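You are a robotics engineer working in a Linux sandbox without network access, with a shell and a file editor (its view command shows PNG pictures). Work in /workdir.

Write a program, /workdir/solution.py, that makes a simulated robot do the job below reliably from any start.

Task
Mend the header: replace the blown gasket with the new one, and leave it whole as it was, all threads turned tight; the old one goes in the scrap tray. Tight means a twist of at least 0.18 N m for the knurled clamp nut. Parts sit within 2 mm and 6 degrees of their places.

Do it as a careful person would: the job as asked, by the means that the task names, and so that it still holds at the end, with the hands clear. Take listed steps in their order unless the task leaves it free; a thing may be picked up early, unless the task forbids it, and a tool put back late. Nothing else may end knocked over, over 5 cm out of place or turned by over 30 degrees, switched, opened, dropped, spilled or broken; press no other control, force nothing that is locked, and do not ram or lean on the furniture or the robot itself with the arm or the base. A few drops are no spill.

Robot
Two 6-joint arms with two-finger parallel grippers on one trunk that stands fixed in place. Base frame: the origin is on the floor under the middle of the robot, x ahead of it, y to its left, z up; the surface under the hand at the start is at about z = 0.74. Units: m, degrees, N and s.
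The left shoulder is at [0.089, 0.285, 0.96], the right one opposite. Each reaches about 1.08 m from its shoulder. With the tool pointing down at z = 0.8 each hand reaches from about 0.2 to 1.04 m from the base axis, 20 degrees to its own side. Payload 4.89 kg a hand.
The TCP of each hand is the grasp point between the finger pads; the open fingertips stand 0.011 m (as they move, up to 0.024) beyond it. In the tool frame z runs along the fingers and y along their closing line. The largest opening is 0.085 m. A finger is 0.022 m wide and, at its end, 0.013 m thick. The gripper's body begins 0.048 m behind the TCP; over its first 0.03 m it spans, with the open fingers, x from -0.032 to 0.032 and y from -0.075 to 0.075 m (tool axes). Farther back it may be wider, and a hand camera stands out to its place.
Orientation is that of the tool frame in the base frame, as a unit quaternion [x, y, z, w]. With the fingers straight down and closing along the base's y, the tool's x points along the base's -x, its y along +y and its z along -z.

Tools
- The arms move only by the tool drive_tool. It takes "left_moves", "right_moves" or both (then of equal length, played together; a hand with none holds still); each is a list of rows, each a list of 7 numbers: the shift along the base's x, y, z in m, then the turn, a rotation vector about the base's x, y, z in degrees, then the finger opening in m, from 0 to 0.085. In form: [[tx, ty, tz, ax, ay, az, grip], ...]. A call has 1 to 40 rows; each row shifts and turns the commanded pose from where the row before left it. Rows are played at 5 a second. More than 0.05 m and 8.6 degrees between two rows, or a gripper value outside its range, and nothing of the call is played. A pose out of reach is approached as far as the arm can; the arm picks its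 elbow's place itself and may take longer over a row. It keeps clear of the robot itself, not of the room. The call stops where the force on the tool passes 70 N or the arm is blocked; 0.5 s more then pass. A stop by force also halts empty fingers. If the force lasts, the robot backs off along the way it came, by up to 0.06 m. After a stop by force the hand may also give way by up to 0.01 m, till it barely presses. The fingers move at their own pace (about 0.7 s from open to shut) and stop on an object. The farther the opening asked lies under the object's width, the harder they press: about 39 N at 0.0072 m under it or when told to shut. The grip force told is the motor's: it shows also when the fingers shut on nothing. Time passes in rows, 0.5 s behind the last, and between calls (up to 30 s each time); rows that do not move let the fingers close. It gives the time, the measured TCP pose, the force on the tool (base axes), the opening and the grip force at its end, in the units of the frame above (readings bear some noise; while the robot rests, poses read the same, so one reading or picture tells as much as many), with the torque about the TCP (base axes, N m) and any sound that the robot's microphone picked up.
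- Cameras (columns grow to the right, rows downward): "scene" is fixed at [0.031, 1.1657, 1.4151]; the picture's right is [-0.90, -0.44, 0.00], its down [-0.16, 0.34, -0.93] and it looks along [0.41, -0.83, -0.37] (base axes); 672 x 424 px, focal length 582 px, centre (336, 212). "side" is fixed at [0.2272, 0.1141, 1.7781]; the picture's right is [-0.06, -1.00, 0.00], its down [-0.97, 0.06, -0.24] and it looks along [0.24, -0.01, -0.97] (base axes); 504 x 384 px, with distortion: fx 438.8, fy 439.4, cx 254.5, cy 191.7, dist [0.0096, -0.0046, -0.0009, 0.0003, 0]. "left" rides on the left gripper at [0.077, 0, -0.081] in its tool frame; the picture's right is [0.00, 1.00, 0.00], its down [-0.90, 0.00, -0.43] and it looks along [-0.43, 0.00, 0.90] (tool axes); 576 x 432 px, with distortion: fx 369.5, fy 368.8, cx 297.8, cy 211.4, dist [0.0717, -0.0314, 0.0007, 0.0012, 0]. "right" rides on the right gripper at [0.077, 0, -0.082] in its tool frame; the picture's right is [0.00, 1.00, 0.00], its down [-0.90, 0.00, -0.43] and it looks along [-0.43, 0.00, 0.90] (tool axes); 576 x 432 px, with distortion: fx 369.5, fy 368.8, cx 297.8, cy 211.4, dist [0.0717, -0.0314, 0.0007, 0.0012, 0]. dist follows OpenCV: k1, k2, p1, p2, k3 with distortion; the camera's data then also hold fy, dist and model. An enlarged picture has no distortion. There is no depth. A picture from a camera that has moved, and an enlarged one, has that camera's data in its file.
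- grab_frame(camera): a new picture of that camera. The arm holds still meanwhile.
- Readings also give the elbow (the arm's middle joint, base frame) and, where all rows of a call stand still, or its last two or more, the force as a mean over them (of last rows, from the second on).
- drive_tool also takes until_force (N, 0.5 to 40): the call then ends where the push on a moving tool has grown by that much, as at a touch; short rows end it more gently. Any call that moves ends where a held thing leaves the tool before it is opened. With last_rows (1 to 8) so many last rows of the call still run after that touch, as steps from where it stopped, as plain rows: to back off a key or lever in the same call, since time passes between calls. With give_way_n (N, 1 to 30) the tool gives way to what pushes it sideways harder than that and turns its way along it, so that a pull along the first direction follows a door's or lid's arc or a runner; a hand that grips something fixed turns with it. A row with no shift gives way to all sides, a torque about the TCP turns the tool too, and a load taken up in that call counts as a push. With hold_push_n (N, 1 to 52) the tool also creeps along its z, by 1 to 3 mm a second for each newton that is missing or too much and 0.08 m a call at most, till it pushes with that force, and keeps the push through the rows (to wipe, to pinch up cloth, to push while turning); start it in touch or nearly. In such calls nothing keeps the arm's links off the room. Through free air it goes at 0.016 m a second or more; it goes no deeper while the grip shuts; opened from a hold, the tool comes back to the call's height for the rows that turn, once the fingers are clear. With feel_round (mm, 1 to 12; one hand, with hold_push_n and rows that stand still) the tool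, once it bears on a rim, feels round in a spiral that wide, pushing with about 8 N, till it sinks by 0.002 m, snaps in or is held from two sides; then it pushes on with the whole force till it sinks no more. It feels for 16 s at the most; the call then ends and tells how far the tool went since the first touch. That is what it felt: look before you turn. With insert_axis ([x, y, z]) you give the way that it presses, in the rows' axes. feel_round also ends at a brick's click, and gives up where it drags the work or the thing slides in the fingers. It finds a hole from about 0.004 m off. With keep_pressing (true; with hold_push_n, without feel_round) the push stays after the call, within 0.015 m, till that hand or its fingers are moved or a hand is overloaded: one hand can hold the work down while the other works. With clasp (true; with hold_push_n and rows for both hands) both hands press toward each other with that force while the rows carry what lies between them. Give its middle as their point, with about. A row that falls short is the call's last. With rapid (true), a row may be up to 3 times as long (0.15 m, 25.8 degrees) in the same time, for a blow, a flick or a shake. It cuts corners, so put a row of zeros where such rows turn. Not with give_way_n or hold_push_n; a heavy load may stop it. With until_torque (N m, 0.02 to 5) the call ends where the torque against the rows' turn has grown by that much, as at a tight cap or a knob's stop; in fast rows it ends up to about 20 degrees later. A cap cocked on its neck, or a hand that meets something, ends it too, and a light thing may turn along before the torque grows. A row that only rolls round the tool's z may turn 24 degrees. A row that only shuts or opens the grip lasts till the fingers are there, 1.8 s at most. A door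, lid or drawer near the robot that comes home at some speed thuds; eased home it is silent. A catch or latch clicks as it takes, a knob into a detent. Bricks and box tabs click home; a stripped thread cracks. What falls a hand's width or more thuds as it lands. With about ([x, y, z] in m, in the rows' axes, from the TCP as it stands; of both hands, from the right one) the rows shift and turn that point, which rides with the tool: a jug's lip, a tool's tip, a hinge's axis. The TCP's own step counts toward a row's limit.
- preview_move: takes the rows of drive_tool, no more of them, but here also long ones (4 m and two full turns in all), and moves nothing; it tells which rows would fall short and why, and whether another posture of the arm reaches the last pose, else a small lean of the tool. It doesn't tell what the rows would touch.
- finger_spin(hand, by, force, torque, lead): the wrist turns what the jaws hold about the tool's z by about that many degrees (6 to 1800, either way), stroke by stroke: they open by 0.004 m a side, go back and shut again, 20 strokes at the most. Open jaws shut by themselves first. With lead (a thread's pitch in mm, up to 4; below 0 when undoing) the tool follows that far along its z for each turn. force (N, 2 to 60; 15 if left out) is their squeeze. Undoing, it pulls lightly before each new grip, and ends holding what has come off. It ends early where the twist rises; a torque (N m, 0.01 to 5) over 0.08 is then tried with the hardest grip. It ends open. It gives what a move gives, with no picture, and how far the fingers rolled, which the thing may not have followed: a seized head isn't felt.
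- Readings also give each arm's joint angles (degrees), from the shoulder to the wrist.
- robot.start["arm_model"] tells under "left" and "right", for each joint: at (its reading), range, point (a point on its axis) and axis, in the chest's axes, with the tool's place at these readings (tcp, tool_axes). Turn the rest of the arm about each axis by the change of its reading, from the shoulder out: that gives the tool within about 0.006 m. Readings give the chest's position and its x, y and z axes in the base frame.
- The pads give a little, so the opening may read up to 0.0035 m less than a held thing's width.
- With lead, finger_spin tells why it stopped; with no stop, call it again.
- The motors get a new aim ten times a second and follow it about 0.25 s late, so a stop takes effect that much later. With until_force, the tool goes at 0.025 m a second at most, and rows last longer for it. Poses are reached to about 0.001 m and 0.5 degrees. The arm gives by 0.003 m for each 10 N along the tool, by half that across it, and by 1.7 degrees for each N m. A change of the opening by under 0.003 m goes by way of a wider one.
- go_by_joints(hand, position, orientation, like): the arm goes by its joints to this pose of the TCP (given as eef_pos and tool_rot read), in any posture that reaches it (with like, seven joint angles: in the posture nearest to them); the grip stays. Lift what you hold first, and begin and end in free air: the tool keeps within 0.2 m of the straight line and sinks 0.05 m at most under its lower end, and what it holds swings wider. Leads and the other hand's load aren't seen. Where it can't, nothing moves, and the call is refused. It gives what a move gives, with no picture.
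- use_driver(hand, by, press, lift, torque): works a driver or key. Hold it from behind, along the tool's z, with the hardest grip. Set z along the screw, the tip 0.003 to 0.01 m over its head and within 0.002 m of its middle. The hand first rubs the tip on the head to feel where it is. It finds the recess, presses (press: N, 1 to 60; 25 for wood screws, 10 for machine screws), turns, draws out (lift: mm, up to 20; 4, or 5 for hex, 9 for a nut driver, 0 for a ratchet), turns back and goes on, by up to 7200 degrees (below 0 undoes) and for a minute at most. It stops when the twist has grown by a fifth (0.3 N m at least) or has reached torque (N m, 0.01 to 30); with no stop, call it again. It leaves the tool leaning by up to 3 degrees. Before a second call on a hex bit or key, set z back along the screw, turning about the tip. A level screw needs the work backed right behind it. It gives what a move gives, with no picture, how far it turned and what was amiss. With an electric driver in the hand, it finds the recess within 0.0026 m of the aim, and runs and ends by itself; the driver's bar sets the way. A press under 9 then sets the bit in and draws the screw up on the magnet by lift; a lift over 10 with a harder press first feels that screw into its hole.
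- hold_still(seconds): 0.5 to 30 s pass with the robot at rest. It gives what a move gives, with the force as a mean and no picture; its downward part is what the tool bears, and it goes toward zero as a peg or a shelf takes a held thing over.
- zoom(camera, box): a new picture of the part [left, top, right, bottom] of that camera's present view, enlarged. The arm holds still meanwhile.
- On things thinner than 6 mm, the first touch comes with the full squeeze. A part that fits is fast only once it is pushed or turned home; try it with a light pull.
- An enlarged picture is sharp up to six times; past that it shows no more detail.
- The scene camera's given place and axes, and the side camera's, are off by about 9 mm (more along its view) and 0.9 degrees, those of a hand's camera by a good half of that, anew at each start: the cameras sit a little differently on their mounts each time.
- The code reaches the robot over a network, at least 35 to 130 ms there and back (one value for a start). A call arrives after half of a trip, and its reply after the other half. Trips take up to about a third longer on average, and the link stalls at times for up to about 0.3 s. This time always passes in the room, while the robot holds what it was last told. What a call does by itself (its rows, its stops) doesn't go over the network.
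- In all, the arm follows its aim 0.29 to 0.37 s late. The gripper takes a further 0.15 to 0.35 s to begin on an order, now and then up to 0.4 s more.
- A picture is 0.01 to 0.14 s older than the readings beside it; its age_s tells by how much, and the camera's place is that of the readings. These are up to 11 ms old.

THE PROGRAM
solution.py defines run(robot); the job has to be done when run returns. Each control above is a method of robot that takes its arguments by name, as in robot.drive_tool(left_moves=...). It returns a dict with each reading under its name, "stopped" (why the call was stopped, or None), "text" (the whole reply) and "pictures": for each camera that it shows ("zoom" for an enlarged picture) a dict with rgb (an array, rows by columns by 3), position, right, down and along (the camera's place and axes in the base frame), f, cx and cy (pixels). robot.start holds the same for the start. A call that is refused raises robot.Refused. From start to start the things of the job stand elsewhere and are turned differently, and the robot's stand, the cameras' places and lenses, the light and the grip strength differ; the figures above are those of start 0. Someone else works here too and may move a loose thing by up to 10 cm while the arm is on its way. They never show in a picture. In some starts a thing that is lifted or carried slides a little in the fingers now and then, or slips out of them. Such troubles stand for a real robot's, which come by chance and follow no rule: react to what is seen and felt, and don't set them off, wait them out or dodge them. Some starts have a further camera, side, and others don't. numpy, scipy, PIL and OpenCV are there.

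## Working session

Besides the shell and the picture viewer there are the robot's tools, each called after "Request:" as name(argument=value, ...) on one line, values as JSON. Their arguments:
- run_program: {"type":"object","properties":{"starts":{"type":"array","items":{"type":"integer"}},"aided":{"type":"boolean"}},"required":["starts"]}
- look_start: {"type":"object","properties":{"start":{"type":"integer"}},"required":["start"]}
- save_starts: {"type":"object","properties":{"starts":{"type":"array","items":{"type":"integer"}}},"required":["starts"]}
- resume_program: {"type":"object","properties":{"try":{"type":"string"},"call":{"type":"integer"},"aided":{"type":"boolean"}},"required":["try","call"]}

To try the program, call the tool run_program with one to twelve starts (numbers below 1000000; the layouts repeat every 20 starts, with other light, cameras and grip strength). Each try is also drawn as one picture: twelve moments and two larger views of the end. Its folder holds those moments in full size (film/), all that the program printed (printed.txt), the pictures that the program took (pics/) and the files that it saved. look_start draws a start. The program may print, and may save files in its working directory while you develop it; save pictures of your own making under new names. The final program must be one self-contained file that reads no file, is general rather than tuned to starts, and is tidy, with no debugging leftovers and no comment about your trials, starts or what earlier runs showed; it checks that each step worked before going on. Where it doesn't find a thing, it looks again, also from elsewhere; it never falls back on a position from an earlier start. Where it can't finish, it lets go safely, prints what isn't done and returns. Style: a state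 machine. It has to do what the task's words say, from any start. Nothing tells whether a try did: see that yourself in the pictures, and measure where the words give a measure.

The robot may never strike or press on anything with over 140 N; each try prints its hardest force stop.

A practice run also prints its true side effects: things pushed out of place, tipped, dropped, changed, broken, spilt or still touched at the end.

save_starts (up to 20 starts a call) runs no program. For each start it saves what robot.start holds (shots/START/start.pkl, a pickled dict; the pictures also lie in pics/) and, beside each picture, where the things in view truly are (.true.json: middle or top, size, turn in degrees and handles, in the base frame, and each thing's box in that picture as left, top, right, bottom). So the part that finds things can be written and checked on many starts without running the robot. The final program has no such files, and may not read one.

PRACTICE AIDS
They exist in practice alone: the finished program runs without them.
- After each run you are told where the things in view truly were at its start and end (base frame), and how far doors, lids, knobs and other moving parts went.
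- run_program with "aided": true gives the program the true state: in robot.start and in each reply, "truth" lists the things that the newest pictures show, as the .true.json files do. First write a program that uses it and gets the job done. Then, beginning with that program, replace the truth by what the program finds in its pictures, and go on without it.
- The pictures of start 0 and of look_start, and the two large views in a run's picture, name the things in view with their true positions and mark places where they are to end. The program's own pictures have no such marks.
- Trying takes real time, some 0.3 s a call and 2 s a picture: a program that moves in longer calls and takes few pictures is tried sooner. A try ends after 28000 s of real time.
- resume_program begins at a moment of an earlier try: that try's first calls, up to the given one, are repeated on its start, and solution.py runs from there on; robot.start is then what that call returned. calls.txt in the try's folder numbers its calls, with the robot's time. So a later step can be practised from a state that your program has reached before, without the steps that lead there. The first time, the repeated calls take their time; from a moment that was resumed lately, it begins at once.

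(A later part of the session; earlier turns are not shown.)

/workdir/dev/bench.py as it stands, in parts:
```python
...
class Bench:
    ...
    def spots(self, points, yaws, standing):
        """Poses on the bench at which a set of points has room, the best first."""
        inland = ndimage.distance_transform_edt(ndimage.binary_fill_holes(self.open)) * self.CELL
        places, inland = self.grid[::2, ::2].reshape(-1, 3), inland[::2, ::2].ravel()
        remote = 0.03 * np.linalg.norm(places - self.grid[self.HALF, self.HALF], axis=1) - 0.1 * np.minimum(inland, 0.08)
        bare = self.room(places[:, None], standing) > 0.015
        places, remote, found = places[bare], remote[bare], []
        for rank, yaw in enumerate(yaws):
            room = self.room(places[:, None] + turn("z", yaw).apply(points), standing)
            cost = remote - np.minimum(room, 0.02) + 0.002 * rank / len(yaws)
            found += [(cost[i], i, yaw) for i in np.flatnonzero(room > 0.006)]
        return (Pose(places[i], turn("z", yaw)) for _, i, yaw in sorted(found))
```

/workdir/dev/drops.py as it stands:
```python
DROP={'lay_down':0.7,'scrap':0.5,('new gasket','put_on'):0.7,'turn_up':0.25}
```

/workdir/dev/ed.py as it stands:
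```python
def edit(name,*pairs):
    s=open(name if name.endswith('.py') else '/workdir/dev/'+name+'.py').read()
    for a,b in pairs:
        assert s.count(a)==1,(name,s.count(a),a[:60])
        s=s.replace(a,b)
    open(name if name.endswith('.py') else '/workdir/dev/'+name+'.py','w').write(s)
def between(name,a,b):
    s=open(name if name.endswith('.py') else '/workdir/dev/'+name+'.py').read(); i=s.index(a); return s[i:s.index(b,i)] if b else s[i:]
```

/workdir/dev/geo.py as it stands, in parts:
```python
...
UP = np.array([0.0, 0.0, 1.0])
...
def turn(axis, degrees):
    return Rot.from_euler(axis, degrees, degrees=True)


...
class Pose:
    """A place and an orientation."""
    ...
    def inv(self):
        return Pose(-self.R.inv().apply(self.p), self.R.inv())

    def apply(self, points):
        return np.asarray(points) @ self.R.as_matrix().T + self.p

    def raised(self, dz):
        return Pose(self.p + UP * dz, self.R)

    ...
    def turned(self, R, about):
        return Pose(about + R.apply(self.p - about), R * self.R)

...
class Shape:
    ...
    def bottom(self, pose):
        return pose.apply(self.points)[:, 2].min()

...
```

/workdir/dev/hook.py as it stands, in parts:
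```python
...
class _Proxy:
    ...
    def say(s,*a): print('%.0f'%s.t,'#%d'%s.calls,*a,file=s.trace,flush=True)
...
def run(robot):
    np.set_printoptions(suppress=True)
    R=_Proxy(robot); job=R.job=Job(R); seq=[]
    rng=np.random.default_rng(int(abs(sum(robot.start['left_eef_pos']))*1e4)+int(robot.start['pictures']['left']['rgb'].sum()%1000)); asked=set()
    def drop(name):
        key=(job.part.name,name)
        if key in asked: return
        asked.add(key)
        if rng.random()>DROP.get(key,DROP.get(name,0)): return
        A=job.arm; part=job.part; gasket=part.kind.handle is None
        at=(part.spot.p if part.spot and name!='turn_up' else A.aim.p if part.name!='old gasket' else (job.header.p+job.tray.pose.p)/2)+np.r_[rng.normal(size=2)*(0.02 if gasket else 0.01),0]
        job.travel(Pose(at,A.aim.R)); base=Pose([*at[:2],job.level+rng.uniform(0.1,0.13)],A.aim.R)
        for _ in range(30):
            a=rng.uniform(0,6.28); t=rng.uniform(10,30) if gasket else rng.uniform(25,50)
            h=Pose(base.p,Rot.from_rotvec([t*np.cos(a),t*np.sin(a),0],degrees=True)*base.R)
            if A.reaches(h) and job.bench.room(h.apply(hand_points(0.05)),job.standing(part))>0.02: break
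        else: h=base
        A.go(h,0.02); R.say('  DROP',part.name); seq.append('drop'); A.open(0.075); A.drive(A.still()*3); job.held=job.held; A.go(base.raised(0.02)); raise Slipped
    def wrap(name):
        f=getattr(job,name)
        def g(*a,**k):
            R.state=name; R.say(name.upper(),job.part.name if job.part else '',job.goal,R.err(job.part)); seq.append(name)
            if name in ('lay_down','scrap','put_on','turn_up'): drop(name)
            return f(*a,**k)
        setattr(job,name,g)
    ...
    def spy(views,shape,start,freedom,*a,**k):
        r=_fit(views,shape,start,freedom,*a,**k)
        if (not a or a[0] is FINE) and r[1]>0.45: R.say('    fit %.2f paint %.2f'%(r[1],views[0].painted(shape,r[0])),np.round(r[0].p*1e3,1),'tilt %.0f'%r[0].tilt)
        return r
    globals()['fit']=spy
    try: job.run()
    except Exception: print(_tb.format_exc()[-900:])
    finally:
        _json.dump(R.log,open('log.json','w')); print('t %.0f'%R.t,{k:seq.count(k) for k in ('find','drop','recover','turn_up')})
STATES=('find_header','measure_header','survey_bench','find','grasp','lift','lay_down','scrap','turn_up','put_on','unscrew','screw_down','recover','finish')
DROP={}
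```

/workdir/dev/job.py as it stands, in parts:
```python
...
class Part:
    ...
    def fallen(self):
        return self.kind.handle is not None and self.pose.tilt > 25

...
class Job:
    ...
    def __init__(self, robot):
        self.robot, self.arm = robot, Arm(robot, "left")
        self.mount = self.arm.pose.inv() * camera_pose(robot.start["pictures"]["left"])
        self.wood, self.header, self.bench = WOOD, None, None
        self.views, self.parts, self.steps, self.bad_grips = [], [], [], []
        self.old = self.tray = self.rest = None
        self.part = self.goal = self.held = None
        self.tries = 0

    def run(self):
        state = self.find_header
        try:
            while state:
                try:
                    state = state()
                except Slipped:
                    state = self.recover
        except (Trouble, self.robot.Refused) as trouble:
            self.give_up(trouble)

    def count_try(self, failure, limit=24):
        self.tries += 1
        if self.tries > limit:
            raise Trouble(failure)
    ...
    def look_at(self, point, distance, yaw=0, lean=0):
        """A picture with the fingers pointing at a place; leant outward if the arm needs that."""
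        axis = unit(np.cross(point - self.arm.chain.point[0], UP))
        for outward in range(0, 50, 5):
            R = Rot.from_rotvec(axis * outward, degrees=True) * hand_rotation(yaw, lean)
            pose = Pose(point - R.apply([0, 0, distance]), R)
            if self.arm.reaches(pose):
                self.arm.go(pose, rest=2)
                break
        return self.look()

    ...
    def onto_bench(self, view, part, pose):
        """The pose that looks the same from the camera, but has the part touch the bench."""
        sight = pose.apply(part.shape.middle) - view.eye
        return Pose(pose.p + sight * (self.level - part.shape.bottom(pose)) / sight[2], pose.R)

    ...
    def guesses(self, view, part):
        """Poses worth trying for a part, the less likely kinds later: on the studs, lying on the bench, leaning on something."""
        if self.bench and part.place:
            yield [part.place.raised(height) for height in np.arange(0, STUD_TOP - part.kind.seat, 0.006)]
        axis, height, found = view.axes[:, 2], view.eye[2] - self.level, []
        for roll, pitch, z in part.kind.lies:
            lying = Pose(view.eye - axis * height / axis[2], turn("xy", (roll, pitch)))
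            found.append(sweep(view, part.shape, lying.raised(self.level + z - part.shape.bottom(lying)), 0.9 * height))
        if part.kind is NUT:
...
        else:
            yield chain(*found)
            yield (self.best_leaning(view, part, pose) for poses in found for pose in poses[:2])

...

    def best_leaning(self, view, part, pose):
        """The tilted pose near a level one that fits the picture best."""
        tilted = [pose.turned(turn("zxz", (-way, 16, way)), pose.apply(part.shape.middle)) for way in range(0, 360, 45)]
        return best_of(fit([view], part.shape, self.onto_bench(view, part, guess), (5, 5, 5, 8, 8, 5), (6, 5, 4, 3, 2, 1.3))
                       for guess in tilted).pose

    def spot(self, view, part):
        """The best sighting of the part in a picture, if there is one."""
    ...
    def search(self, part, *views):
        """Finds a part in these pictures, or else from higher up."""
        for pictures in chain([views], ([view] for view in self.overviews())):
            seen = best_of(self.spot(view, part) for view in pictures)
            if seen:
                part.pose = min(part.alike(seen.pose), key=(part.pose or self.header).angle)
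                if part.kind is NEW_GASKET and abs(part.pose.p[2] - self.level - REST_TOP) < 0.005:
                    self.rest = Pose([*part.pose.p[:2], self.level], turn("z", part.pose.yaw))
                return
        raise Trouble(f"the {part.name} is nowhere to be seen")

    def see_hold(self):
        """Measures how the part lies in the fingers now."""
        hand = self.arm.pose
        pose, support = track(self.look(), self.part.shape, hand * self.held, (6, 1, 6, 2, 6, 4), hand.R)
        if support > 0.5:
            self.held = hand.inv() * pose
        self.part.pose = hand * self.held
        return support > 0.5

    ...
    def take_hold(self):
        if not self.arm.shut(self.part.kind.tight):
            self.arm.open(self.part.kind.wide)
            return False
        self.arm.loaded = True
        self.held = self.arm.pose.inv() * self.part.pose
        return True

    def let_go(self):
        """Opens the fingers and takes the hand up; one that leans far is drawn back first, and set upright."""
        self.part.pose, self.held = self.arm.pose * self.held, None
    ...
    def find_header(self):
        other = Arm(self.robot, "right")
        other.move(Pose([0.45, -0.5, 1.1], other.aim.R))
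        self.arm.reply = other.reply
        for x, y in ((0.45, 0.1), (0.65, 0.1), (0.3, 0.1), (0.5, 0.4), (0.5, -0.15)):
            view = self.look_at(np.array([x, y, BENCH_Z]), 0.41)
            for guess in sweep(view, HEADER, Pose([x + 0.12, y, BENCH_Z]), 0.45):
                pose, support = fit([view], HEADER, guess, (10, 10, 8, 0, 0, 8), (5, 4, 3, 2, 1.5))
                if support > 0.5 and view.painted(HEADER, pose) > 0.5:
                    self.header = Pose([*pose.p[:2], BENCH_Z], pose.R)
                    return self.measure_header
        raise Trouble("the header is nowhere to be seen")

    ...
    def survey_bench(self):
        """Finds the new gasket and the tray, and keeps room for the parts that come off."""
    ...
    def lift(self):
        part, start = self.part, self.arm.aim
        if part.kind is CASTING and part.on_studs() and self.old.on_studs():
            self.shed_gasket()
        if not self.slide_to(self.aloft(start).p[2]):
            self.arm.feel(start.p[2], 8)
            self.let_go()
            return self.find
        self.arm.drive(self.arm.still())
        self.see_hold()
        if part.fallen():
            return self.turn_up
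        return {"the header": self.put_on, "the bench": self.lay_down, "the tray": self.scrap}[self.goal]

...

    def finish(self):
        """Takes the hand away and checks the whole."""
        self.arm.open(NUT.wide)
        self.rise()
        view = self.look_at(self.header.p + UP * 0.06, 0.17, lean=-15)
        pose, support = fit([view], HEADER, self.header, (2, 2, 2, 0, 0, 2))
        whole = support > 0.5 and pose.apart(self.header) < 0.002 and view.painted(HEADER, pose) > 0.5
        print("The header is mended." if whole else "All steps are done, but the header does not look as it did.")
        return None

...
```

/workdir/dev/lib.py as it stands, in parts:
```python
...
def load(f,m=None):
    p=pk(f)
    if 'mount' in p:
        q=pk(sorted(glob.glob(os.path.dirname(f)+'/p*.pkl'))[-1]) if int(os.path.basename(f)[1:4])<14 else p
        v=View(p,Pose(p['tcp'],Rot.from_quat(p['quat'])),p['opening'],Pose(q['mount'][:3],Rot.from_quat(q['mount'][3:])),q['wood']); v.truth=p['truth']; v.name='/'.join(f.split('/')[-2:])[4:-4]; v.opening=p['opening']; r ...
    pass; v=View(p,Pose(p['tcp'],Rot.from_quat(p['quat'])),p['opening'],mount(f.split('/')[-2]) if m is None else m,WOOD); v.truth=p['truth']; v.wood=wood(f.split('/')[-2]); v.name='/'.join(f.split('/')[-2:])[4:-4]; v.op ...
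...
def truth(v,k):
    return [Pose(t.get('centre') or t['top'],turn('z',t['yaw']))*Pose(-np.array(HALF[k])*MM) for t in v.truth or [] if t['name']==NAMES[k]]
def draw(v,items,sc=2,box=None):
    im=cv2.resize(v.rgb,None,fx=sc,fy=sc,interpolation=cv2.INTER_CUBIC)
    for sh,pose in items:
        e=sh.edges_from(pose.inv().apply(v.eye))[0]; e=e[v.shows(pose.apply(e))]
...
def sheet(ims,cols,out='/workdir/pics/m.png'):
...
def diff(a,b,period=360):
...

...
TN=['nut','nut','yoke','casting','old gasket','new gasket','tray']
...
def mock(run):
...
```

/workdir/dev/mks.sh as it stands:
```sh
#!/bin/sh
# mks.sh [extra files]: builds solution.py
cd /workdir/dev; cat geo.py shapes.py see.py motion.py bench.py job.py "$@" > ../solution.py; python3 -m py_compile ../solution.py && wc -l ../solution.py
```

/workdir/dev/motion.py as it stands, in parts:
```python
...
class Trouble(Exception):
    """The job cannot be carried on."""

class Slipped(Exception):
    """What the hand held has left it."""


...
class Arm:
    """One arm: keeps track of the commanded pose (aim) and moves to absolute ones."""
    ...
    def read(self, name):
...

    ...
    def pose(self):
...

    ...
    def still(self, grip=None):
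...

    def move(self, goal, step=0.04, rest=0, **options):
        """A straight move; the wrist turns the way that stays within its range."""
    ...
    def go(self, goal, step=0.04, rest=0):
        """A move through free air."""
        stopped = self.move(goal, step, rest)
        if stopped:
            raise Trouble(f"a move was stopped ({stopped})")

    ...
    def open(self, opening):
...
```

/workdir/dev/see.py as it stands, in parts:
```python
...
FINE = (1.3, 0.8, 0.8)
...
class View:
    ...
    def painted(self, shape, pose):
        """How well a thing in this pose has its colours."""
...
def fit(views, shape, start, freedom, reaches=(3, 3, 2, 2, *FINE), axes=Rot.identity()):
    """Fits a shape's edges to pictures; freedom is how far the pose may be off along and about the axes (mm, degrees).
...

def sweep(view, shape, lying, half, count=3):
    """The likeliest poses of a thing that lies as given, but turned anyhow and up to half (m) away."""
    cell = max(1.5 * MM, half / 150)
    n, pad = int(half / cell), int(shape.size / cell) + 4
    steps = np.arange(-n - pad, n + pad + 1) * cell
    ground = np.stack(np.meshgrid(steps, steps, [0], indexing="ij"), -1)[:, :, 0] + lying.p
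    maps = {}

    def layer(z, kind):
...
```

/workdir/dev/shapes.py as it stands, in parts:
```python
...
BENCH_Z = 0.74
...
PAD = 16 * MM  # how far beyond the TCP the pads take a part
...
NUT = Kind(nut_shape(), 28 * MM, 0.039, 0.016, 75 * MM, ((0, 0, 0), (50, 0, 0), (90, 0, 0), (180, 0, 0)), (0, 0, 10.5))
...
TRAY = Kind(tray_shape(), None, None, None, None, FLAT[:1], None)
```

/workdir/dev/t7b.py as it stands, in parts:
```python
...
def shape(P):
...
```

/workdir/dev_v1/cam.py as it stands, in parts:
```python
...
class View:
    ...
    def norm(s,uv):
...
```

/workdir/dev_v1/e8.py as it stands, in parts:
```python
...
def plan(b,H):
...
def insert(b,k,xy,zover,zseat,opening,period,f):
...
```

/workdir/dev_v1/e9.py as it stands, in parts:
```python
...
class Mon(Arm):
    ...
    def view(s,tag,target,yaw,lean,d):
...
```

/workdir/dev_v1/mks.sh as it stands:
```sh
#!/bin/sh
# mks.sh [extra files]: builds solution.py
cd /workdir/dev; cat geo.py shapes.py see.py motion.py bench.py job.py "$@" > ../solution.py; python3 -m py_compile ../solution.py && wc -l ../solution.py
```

```bash
cd /workdir/dev; cat > /tmp/e.py <<'EOF'
import sys; sys.path.insert(0,'/workdir/dev')
from ed import *
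edit('job',
(between('job','        if part.kind is NUT:  # small','    def best_leaning('),'''        if part.kind is NUT:
            yield (way for pose in chain(*found) if view.painted(part.shape, pose) > 0.5 for way in self.all_ways(view, part, pose))
        else:
            yield chain(*found)
            yield (self.best_leaning(view, part, pose) for poses in found for pose in poses[:2])

    def all_ways(self, view, part, pose):
        """Each way in which a small round part can lie at this place in the picture."""
        for roll, pitch, _ in part.kind.lies:
            for yaw in range(0, 360, 30 if roll % 180 else 360):
                R = turn("xyz", (roll, pitch, yaw)) * pose.R.inv()
                yield self.onto_bench(view, part, pose.turned(R, pose.apply(part.shape.middle)))

'''))
EOF
python3 /tmp/e.py; python3 t10.py 023_start28:20,21,28,31,33,35,37,39,41,45,46,47 > /tmp/a 2>&1 & python3 t10.py 023_start29:14,15,16,17,19,21,23,25,27,30,32,36 2>&1 | tail -20; wait; cat /tmp/a
```

```text
start29/p014_recover_firstnut sup 0.70 paint 0.95 err [-0.3  0.2 -1.2] tilt 90/90 13.6s
start29/p015_recover_firstnut sup 0.87 paint 0.87 err [-0.   0.2 -1.1] tilt 89/90 18.5s
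start29/p016_find_firstnut sup 0.65 paint 0.95 err [ 0.  -0.3 -1.2] tilt 90/90 12.7s
start29/p017_find_firstnut sup 0.78 paint 0.77 err [-0.4 -0.7 -1.1] tilt 90/90 16.8s
start29/p019_find_firstnut sup 0.80 paint 0.76 err [-0.4 -0.7 -1.1] tilt 90/90 12.2s
start29/p021_find_firstnut sup 0.77 paint 0.77 err [-0.5 -0.5 -1.1] tilt 90/90 14.8s
start29/p023_find_firstnut sup 0.69 paint 0.92 err [ 0.5 -0.2 -1.1] tilt 90/90 14.5s
start29/p025_find_firstnut sup 0.78 paint 0.80 err [-0.4 -0.6 -1.1] tilt 90/90 16.4s
start29/p027_find_firstnut sup 0.62 paint 0.87 err [ 0.2  0.1 -1.1] tilt 90/90 13.2s
start29/p030_find_firstnut sup 0.70 paint 0.78 err [-0.6 -0.  -1.1] tilt 90/90 12.4s
start29/p032_find_firstnut sup 0.70 paint 0.78 err [-0.4 -0.1 -1.1] tilt 90/90 11.4s
start29/p036_find_firstnut sup 0.72 paint 0.91 err [ 0.1 -0.4 -1.2] tilt 90/90 13.8s
start28/p020_recover_secondnut sup 0.82 paint 0.96 err [ 0.8  0.  -0.3] tilt 180/180 21.1s
start28/p021_find_secondnut sup 0.75 paint 0.95 err [-0.  -0.6 -0.3] tilt 180/180 20.9s
start28/p028_find_secondnut sup 0.62 paint 0.97 err [-0.5  0.5 -1. ] tilt 90/90 24.4s
start28/p031_find_secondnut sup 0.70 paint 0.94 err [ 0.4 -0.2 -1. ] tilt 90/90 27.0s
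start28/p033_find_secondnut sup 0.69 paint 0.94 err [ 0.5  0.  -1. ] tilt 90/90 27.6s
start28/p035_find_secondnut sup 0.72 paint 0.96 err [ 0.2  0.1 -1. ] tilt 90/90 30.2s
start28/p037_find_secondnut sup 0.71 paint 0.87 err [-0.3 -0.1 -1. ] tilt 90/90 23.2s
start28/p039_find_secondnut sup 0.68 paint 0.94 err [ 0.6  0.  -1. ] tilt 90/90 23.1s
start28/p041_find_secondnut sup 0.60 paint 0.93 err [ 0.5 -0.1 -1. ] tilt 90/90 20.7s
start28/p045_find_secondnut sup 0.74 paint 0.92 err [ 0.3 -0.5 -1. ] tilt 90/90 19.3s
start28/p046_find_secondnut sup 0.59 paint 0.94 err [-0.8 -0.3 -1. ] tilt 90/90 20.6s
start28/p047_find_secondnut sup 0.52 paint 0.92 err [-1.  -0.2 -1. ] tilt 91/90 21.3s
```

```bash
cd /workdir/dev; cat > /tmp/e.py <<'EOF'
import sys; sys.path.insert(0,'/workdir/dev')
from ed import *
edit('job',
(between('job','        axis, height, found =','    def all_ways('),'''        if part.kind is NUT:
            places = chain(*(self.likely(view, part, lie) for lie in NUT.lies if lie[0] % 180 == 0))
            yield (way for pose in places if view.painted(part.shape, pose) > 0.4 for way in self.all_ways(view, part, pose))
        else:
            found = [self.likely(view, part, lie) for lie in part.kind.lies]
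            yield chain(*found)
            yield (self.best_leaning(view, part, pose) for poses in found for pose in poses[:2])

    def likely(self, view, part, lie):
        """The likeliest poses in the whole picture of the part lying in one way."""
        axis, height = view.axes[:, 2], view.eye[2] - self.level
        lying = Pose(view.eye - axis * height / axis[2], turn("xy", lie[:2]))
        return sweep(view, part.shape, lying.raised(self.level + lie[2] - part.shape.bottom(lying)), 0.9 * height, 4)

'''))
edit('see',('def sweep(view, shape, lying, half, count=3):','def sweep(view, shape, lying, half, count):'))
edit('job',('Pose([x + 0.12, y, BENCH_Z]), 0.45):','Pose([x + 0.12, y, BENCH_Z]), 0.45, 3):'))
EOF
python3 /tmp/e.py; python3 t10.py 023_start28:20,21,28,31,33,35,37,39,41,45,46,47 > /tmp/a 2>&1 & python3 t10.py 023_start29:14,15,16,17,19,21,23,25,27,30,32,36 2>&1 | tail -20; wait; cat /tmp/a
```

```text
start29/p014_recover_firstnut sup 0.47 paint 0.84 err [ 1.9  1.5 -2.2] tilt 50/90 4.3s
start29/p015_recover_firstnut sup 0.87 paint 0.87 err [ 0.   0.2 -1.1] tilt 89/90 5.0s
start29/p016_find_firstnut sup 0.64 paint 0.95 err [ 0.  -0.3 -1.2] tilt 90/90 5.0s
start29/p017_find_firstnut sup 0.77 paint 0.77 err [-0.4 -0.7 -1.1] tilt 90/90 5.1s
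start29/p019_find_firstnut sup 0.80 paint 0.76 err [-0.4 -0.7 -1.1] tilt 90/90 4.5s
start29/p021_find_firstnut sup 0.77 paint 0.77 err [-0.5 -0.5 -1.1] tilt 90/90 5.2s
start29/p023_find_firstnut sup 0.69 paint 0.92 err [ 0.5 -0.2 -1.1] tilt 90/90 5.5s
start29/p025_find_firstnut sup 0.78 paint 0.80 err [-0.3 -0.6 -1.1] tilt 90/90 5.6s
start29/p027_find_firstnut sup 0.61 paint 0.87 err [ 0.2  0.1 -1.2] tilt 90/90 5.5s
start29/p030_find_firstnut sup 0.70 paint 0.78 err [-0.6 -0.  -1.1] tilt 90/90 5.0s
start29/p032_find_firstnut sup 0.70 paint 0.78 err [-0.4 -0.1 -1.1] tilt 90/90 4.9s
start29/p036_find_firstnut sup 0.72 paint 0.91 err [ 0.1 -0.4 -1.2] tilt 90/90 4.5s
start28/p020_recover_secondnut sup 0.82 paint 0.96 err [ 0.8  0.  -0.3] tilt 180/180 10.2s
start28/p021_find_secondnut sup 0.75 paint 0.95 err [-0.  -0.6 -0.3] tilt 180/180 7.8s
start28/p028_find_secondnut sup 0.62 paint 0.97 err [-0.5  0.5 -1. ] tilt 90/90 7.9s
start28/p031_find_secondnut sup 0.70 paint 0.94 err [ 0.6 -0.3 -1. ] tilt 90/90 16.9s
start28/p033_find_secondnut sup 0.68 paint 0.95 err [ 0.4  0.1 -1. ] tilt 90/90 18.2s
start28/p035_find_secondnut sup 0.72 paint 0.96 err [ 0.2  0.1 -1. ] tilt 90/90 15.6s
start28/p037_find_secondnut sup 0.69 paint 0.91 err [-0.3 -0.2 -1. ] tilt 90/90 9.3s
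start28/p039_find_secondnut sup 0.68 paint 0.94 err [ 0.4  0.1 -1. ] tilt 90/90 17.4s
start28/p041_find_secondnut sup 0.60 paint 0.93 err [ 0.5 -0.1 -1. ] tilt 90/90 8.3s
start28/p045_find_secondnut sup 0.66 paint 0.89 err [-1.  -5.6 -1. ] tilt 90/90 8.9s
start28/p046_find_secondnut sup 0.59 paint 0.94 err [-0.8 -0.3 -1. ] tilt 90/90 8.4s
start28/p047_find_secondnut sup 0.52 paint 0.92 err [-1.  -0.2 -1. ] tilt 91/90 8.2s
```

```bash
cd /workdir/dev; cat > /tmp/e.py <<'EOF'
import sys; sys.path.insert(0,'/workdir/dev')
from ed import *
edit('motion',
('''class Slipped(Exception):''','''class Stopped(Trouble):
    """A move through free air did not get there."""


class Slipped(Exception):'''),
('''raise Trouble(f"a move was stopped''','''raise Stopped(f"a move was stopped'''))
edit('bench',('- 0.1 * np.minimum(inland, 0.08)','- 0.25 * np.minimum(inland, 0.09)'))
edit('job',
('''                    state = self.recover
''','''                    state = self.recover
                except Stopped:
                    self.stops += 1
                    if self.stops > 3 or not self.part:
                        raise
                    state = self.back_off
'''),
('''        self.tries = 0

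    def run''','''        self.tries = self.stops = 0

    def run'''),
('''                self.arm.go(pose, rest=2)
                break''','''                self.arm.move(pose, rest=2)
                break'''),
('(6, 1, 6, 2, 6, 4), hand.R)','(6, 1, 6, 4, 6, 4), hand.R)'),
('''        self.held = self.arm.pose.inv() * self.part.pose
        return True
''','''        held = self.arm.pose.inv() * self.part.pose
        axis = held.R.apply(UP)
        self.held = held.turned(Rot.align_vectors(axis * [1, 0, 1], axis)[0], UP * PAD)  # the pads set it square
        return True
'''),
('''        self.arm.drive(self.arm.still())
        self.see_hold()
        if part.fallen():
            return self.turn_up
''','''        return self.carry

    def carry(self):
        """Looks at how the part is held, and sends it on its way."""
        self.arm.drive(self.arm.still())
        self.see_hold()
        if self.part.fallen():
            return self.turn_up
'''),
('''    def finish(self):''','''    def back_off(self):
        """A move was stopped: the hand goes up and begins that part's move anew."""
        self.arm.move(self.arm.aim.raised(0.03), 0.01)
        return self.carry if self.held else self.find

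    def finish(self):'''))
edit('hook',
(between('hook','    def drop(name):','    def wrap(name):'),'''    A=job.arm; drive0=A.drive; plan={'at':None,'n':0}
    def arm_drop():
        nm=job.part.name; plan['at']=None
        if plan['n']<DROP.get('max',0) and list(asked).count(nm)<2 and rng.random()<DROP.get((nm,job.goal),DROP.get(nm,DROP.get('any',0))): plan['at']=rng.uniform(*DROP.get('way',(0.04,0.3)))
    def drive(rows,**o):
        rows=np.array(rows,float)
        if A.loaded and plan['at'] is not None:
            way=np.cumsum(np.linalg.norm(rows[:,:3],axis=1)); k=np.searchsorted(way,plan['at']); plan['at']-=way[-1]
            if k<len(rows):
                k=max(0,k-2); rows=rows[:k+4].copy(); rows[k:,6]=min(0.085,A.read('opening')+0.008); A.loaded=False; plan['at']=None; plan['n']+=1; asked.append(job.part.name)
                drive0(rows,**o); drive0(A.still()*2); R.say('  DROP',job.part.name,np.round(A.pose.p,3)); seq.append('drop'); raise Slipped
        return drive0(rows,**o)
    A.drive=drive
'''),
("asked=set()","asked=[]"),
("            if name in ('lay_down','scrap','put_on','turn_up'): drop(name)\n","            if name=='lift': arm_drop()\n"),
("'recover','finish')","'recover','back_off','finish')"),
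("('find','drop','recover','turn_up')","('find','drop','recover','turn_up','back_off')"))
open('/workdir/dev/drops.py','w').write("DROP={'max':4,'any':0.4,'way':(0.04,0.28)}\n")
EOF
python3 /tmp/e.py; cat > t12.py <<'EOF'
from t10 import *
ims=[]
for run in sys.argv[1:]:
    j=mock(run); start=pickle.load(open(sorted(glob.glob('/workdir/shots/*/start.pkl'))[0],'rb'))
    class Rb: pass
    rb=Rb(); rb.start=start; j.arm=Arm(rb,'left'); j.survey_bench(); v=j.views[0]
    ims.append(draw(v,[(p.shape,p.spot) for p in j.parts if p.spot],0.8)); print(run,[np.round((p.spot.p-j.header.p)[:2]*1e3).tolist() for p in j.parts if p.spot])
sheet(ims,3)
EOF
python3 t12.py 022_start15 022_start16 022_start18 022_start20 022_start32 023_start26 023_start28 023_start29 023_start30
```

```text
022_start15 [[-140.0, 80.0], [-80.0, -220.0], [-30.0, -130.0], [-120.0, 10.0]]
022_start16 [[-140.0, 70.0], [20.0, -280.0], [-20.0, -210.0], [-120.0, -0.0]]
022_start18 [[-150.0, -60.0], [-110.0, 80.0], [10.0, -260.0], [-120.0, 0.0]]
022_start20 [[-100.0, -80.0], [0.0, -110.0], [-150.0, 70.0], [-120.0, 0.0]]
022_start32 [[-140.0, -230.0], [-160.0, 90.0], [-50.0, -160.0], [-120.0, 20.0]]
023_start26 [[20.0, -110.0], [-140.0, 80.0], [20.0, -290.0], [-120.0, 10.0]]
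023_start28 [[-20.0, -140.0], [10.0, -260.0], [-150.0, 70.0], [-120.0, -0.0]]
023_start29 [[-120.0, -190.0], [-160.0, 40.0], [20.0, -130.0], [-100.0, 70.0]]
023_start30 [[-140.0, 70.0], [-150.0, -60.0], [20.0, -260.0], [-120.0, 0.0]]
```

View /workdir/pics/m.png

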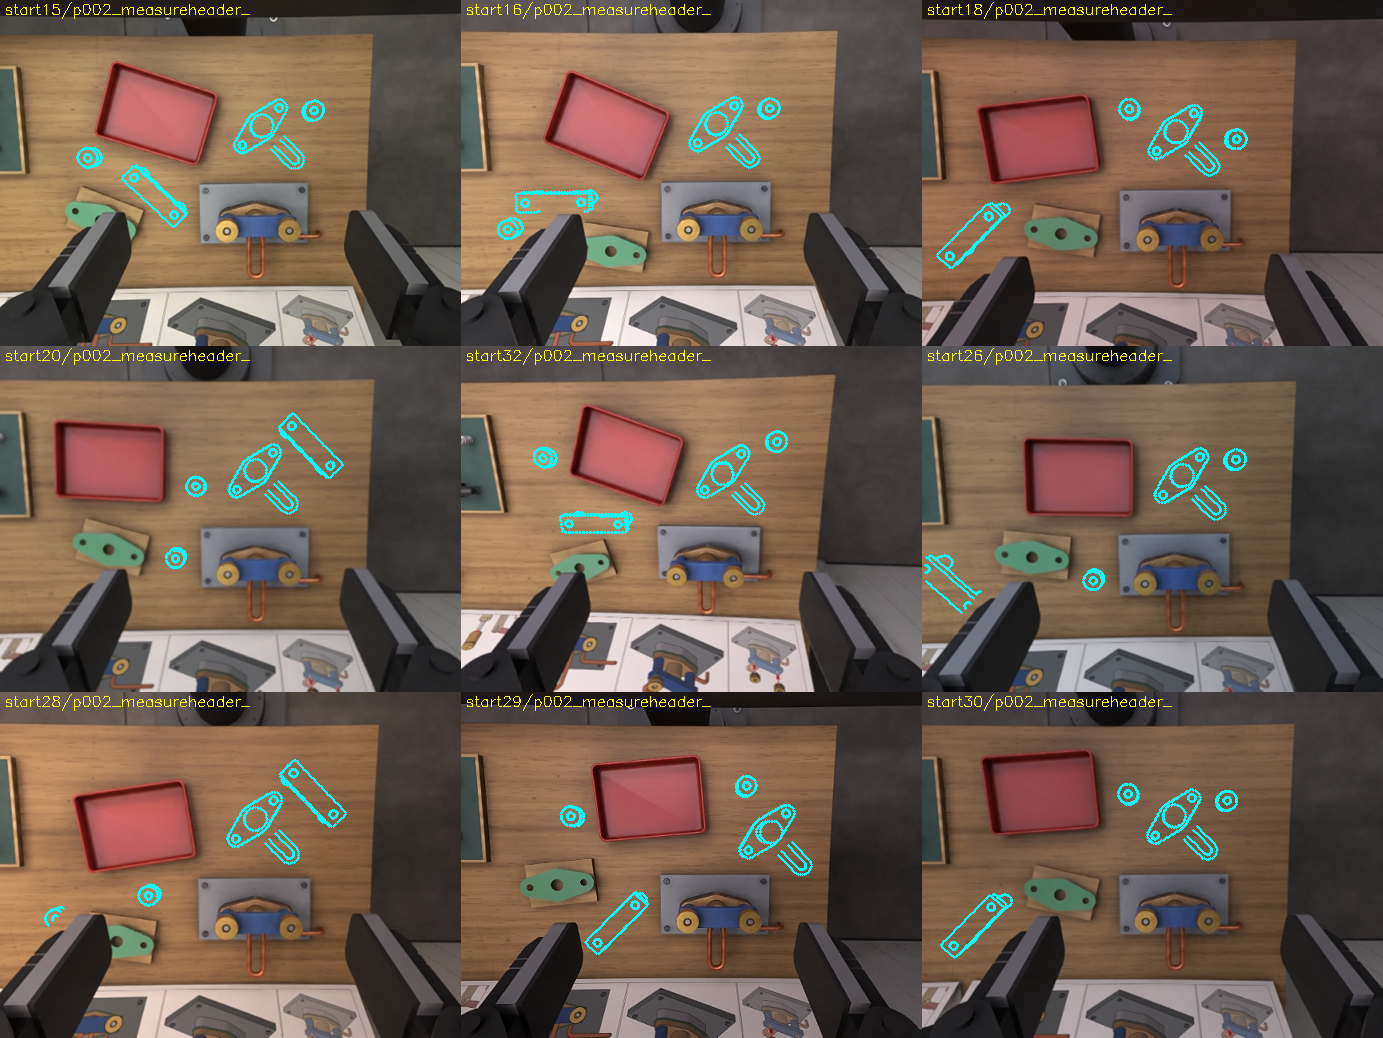

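```bash
cd /workdir/dev; ./mks.sh hook.py drops.py; python3 t5.py 022_start16 023_start27 2>&1 | tail -22
```

```text
1482 ../solution.py
('find bench', 'old gasket') 1 sup [0.96 0.96] paint 0.97 mean [ 0.35 -0.15  0.17  0.22  0.26] max [0.35 0.15 0.17 0.22 0.26]
('find bench', 'yoke')       2 sup [0.79 0.79] paint 1.00 mean [-0.38 -0.08  0.33  0.07  0.21] max [0.41 0.17 0.33 0.08 0.28]
('find studs', 'casting')    2 sup [0.85 0.85] paint 0.94 mean [-0.15  0.08  0.89 -0.03  0.47] max [0.22 0.12 1.07 0.22 0.48]
('find studs', 'new gasket') 1 sup [0.96 0.96] paint 1.00 mean [-0.06 -0.9   1.63  0.03  0.14] max [0.06 0.9  1.63 0.03 0.14]
('find studs', 'nut')        8 sup [0.66 0.84] paint 0.95 mean [-0.08  0.    0.26  0.08  0.38] max [0.15 0.09 0.73 0.49 1.  ]
('find studs', 'old gasket') 1 sup [0.9 0.9] paint 0.96 mean [ 0.08  0.08  0.48 -0.08  0.17] max [0.08 0.08 0.48 0.08 0.17]
('find studs', 'yoke')       2 sup [0.68 0.8 ] paint 1.00 mean [-0.59  0.04  0.79  0.1   0.8 ] max [1.07 0.05 0.84 0.12 1.06]
('grasp bench', 'casting')   1 sup [0.79 0.79] paint 1.00 mean [ 0.35  0.3   0.75 -0.19  0.23] max [0.35 0.3  0.75 0.19 0.23]
('grasp bench', 'new gasket') 1 sup [0.95 0.95] paint 1.00 mean [-0.62 -0.28  1.07  0.32  0.03] max [0.62 0.28 1.07 0.32 0.03]
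('grasp bench', 'nut')       2 sup [0.82 0.84] paint 0.94 mean [ 0.04  0.07  0.28 -0.12  0.12] max [0.16 0.14 0.28 0.36 0.17]
('grasp bench', 'yoke')      1 sup [0.94 0.94] paint 0.98 mean [-0.46 -0.14  0.44  0.08  0.24] max [0.46 0.14 0.44 0.08 0.24]
('grasp studs', 'casting')   1 sup [0.85 0.85] paint 0.99 mean [-0.19 -0.01  1.01  0.12  0.05] max [0.19 0.01 1.01 0.12 0.05]
('grasp studs', 'old gasket') 1 sup [0.88 0.88] paint 0.95 mean [0.12 0.03 0.57 0.06 0.32] max [0.12 0.03 0.57 0.06 0.32]
('grasp studs', 'yoke')      1 sup [0.93 0.93] paint 1.00 mean [-0.06  0.06  0.33  0.12  0.38] max [0.06 0.06 0.33 0.12 0.38]
('hand', 'casting')          10 sup [0.81 0.83] paint 0.98 mean [-0.02 -0.18  0.67  0.02  0.32] max [0.45 0.67 1.34 0.4  0.57]
('hand', 'new gasket')       4 sup [0.89 0.9 ] paint 1.00 mean [-0.14 -0.26  0.8   0.17  0.36] max [0.46 0.55 1.13 0.3  0.48]
('hand', 'nut')              15 sup [0.79 0.85] paint 0.84 mean [-0.27  0.09  1.2  -0.05  0.77] max [1.53 0.86 2.   0.34 1.56]
('hand', 'old gasket')       3 sup [0.86 0.94] paint 0.96 mean [ 0.05 -0.47  0.04  0.18  0.54] max [0.14 0.57 0.14 0.3  0.92]
('hand', 'yoke')             6 sup [0.91 0.92] paint 1.00 mean [ 0.02 -0.12  0.75  0.11  0.66] max [0.46 0.48 1.03 0.18 1.68]
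('screwdown studs', 'nut')   3 sup [0.77 0.78] paint 0.96 mean [-0.08  0.02  0.37  0.06  0.28] max [0.13 0.05 0.72 0.31 0.44]
('survey', 'new gasket')     2 sup [1. 1.] paint 1.00 mean [-2.66  1.38  6.04  0.08  1.13] max [ 4.46  2.75 10.87  0.58  1.18]
('survey', 'tray')           2 sup [1. 1.] paint 1.00 mean [1.53 1.02 0.8  0.11 0.33] max [2.17 2.02 0.87 0.3  0.39]
```

```bash
cd /workdir/dev; cat > /tmp/e.py <<'EOF'
import sys; sys.path.insert(0,'/workdir/dev')
from ed import *
edit('job',
('''            if seen:
                part.pose = min(''','''            if seen and len(pictures) > 1:
                seen = fit(pictures, part.shape, seen.pose, (8, 8, 8, 0.5, 0.5, 4), (6, 5, 4, 3, 2, *FINE))
            if seen:
                part.pose = min('''))
EOF
python3 /tmp/e.py; cat > t13.py <<'EOF'
from lib import *
for run in sys.argv[1:]:
    j=mock(run); t0=time.time(); out=[]
    for i in (5,6):
        j.search(j.parts[i],*j.views[:3]); T=[t for v in j.views for t in truth(v,TN[i])][0]; out.append(diff(j.parts[i].pose,T,180))
    print(run,*out,bool(j.rest),'%.0fs'%(time.time()-t0),flush=True)
EOF
python3 t13.py 022_start{15,16,17,18,19,20,21,22} > /tmp/a & python3 t13.py 022_start{23,24,25,32} 023_start{26,27,28,29,30}; wait; cat /tmp/a; ./mks.sh hook.py drops.py
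```

```text
022_start23 [ 0.25 -0.21 -0.31  0.13  0.09] [ 1.31  1.69 -2.4  -0.15  0.21] True 11s
022_start24 [-0.05 -0.06  2.25  0.2   0.69] [ 0.44  0.07  6.61 -0.16  1.38] True 12s
022_start25 [ 0.28 -0.05 -0.12 -0.4   0.74] [ 0.63  1.68 -1.83  0.36  0.48] True 10s
022_start32 [-0.1  -0.21  0.75 -0.21  0.99] [ 0.28 -0.19  6.31 -0.24  2.5 ] True 11s
023_start26 [0.28 0.24 0.48 0.01 0.99] [ 1.83  0.98 -3.02 -0.28  0.66] True 11s
023_start27 [-0.67 -0.1   1.   -0.33  1.17] [ 0.46  1.75 -1.6  -0.02  0.32] True 11s
023_start28 [ 0.12  0.25  1.42 -0.    0.63] [ 0.89  2.21 -1.63 -0.05  0.45] True 11s
023_start29 [-0.63 -0.08 -0.22 -0.48  0.3 ] [ 0.68  0.98 -1.98  0.37  0.39] True 11s
023_start30 [-0.11  0.5   1.06 -0.19  0.53] [ 1.53  1.81 -1.12  0.23  0.42] True 11s
022_start15 [-0.72 -0.25 -0.02 -0.09  0.4 ] [ 1.77  1.15 -1.64 -0.51  0.37] True 11s
022_start16 [-1.03  0.17  1.86  0.22  0.99] [ 2.29  0.33 -0.96  0.17  0.37] True 11s
022_start17 [-0.5   0.07  0.49  0.64  0.53] [ 2.06  1.6  -1.74  0.24  0.42] True 11s
022_start18 [-0.44  0.05  0.02  0.14  1.02] [-0.83 -0.76  2.83 -0.28  2.17] True 11s
022_start19 [-1.32  0.18  2.13  0.32  0.11] [ 0.53  1.47 -1.84 -0.04  0.77] True 11s
022_start20 [ 0.06 -0.04 -0.62 -0.2   0.57] [ 1.56  1.09 -2.39  0.13  0.26] True 10s
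022_start21 [-0.67  0.14  2.76  0.52  1.26] [ 1.27  1.72 -0.9   0.09  0.31] True 11s
022_start22 [-0.4   0.41  0.95 -0.06  0.77] [ 1.82  1.05 -1.46  0.36  0.52] True 12s
1484 ../solution.py
```

```bash
cd /workdir/dev; cat > /tmp/e.py <<'EOF'
import sys; sys.path.insert(0,'/workdir/dev')
from ed import *
edit('job',
('''            if seen and len(pictures) > 1:
''','''            if seen and len(pictures) > 1 and part.kind is not TRAY:
'''))
EOF
python3 /tmp/e.py; ./mks.sh hook.py drops.py
```

```text
1484 ../solution.py
```

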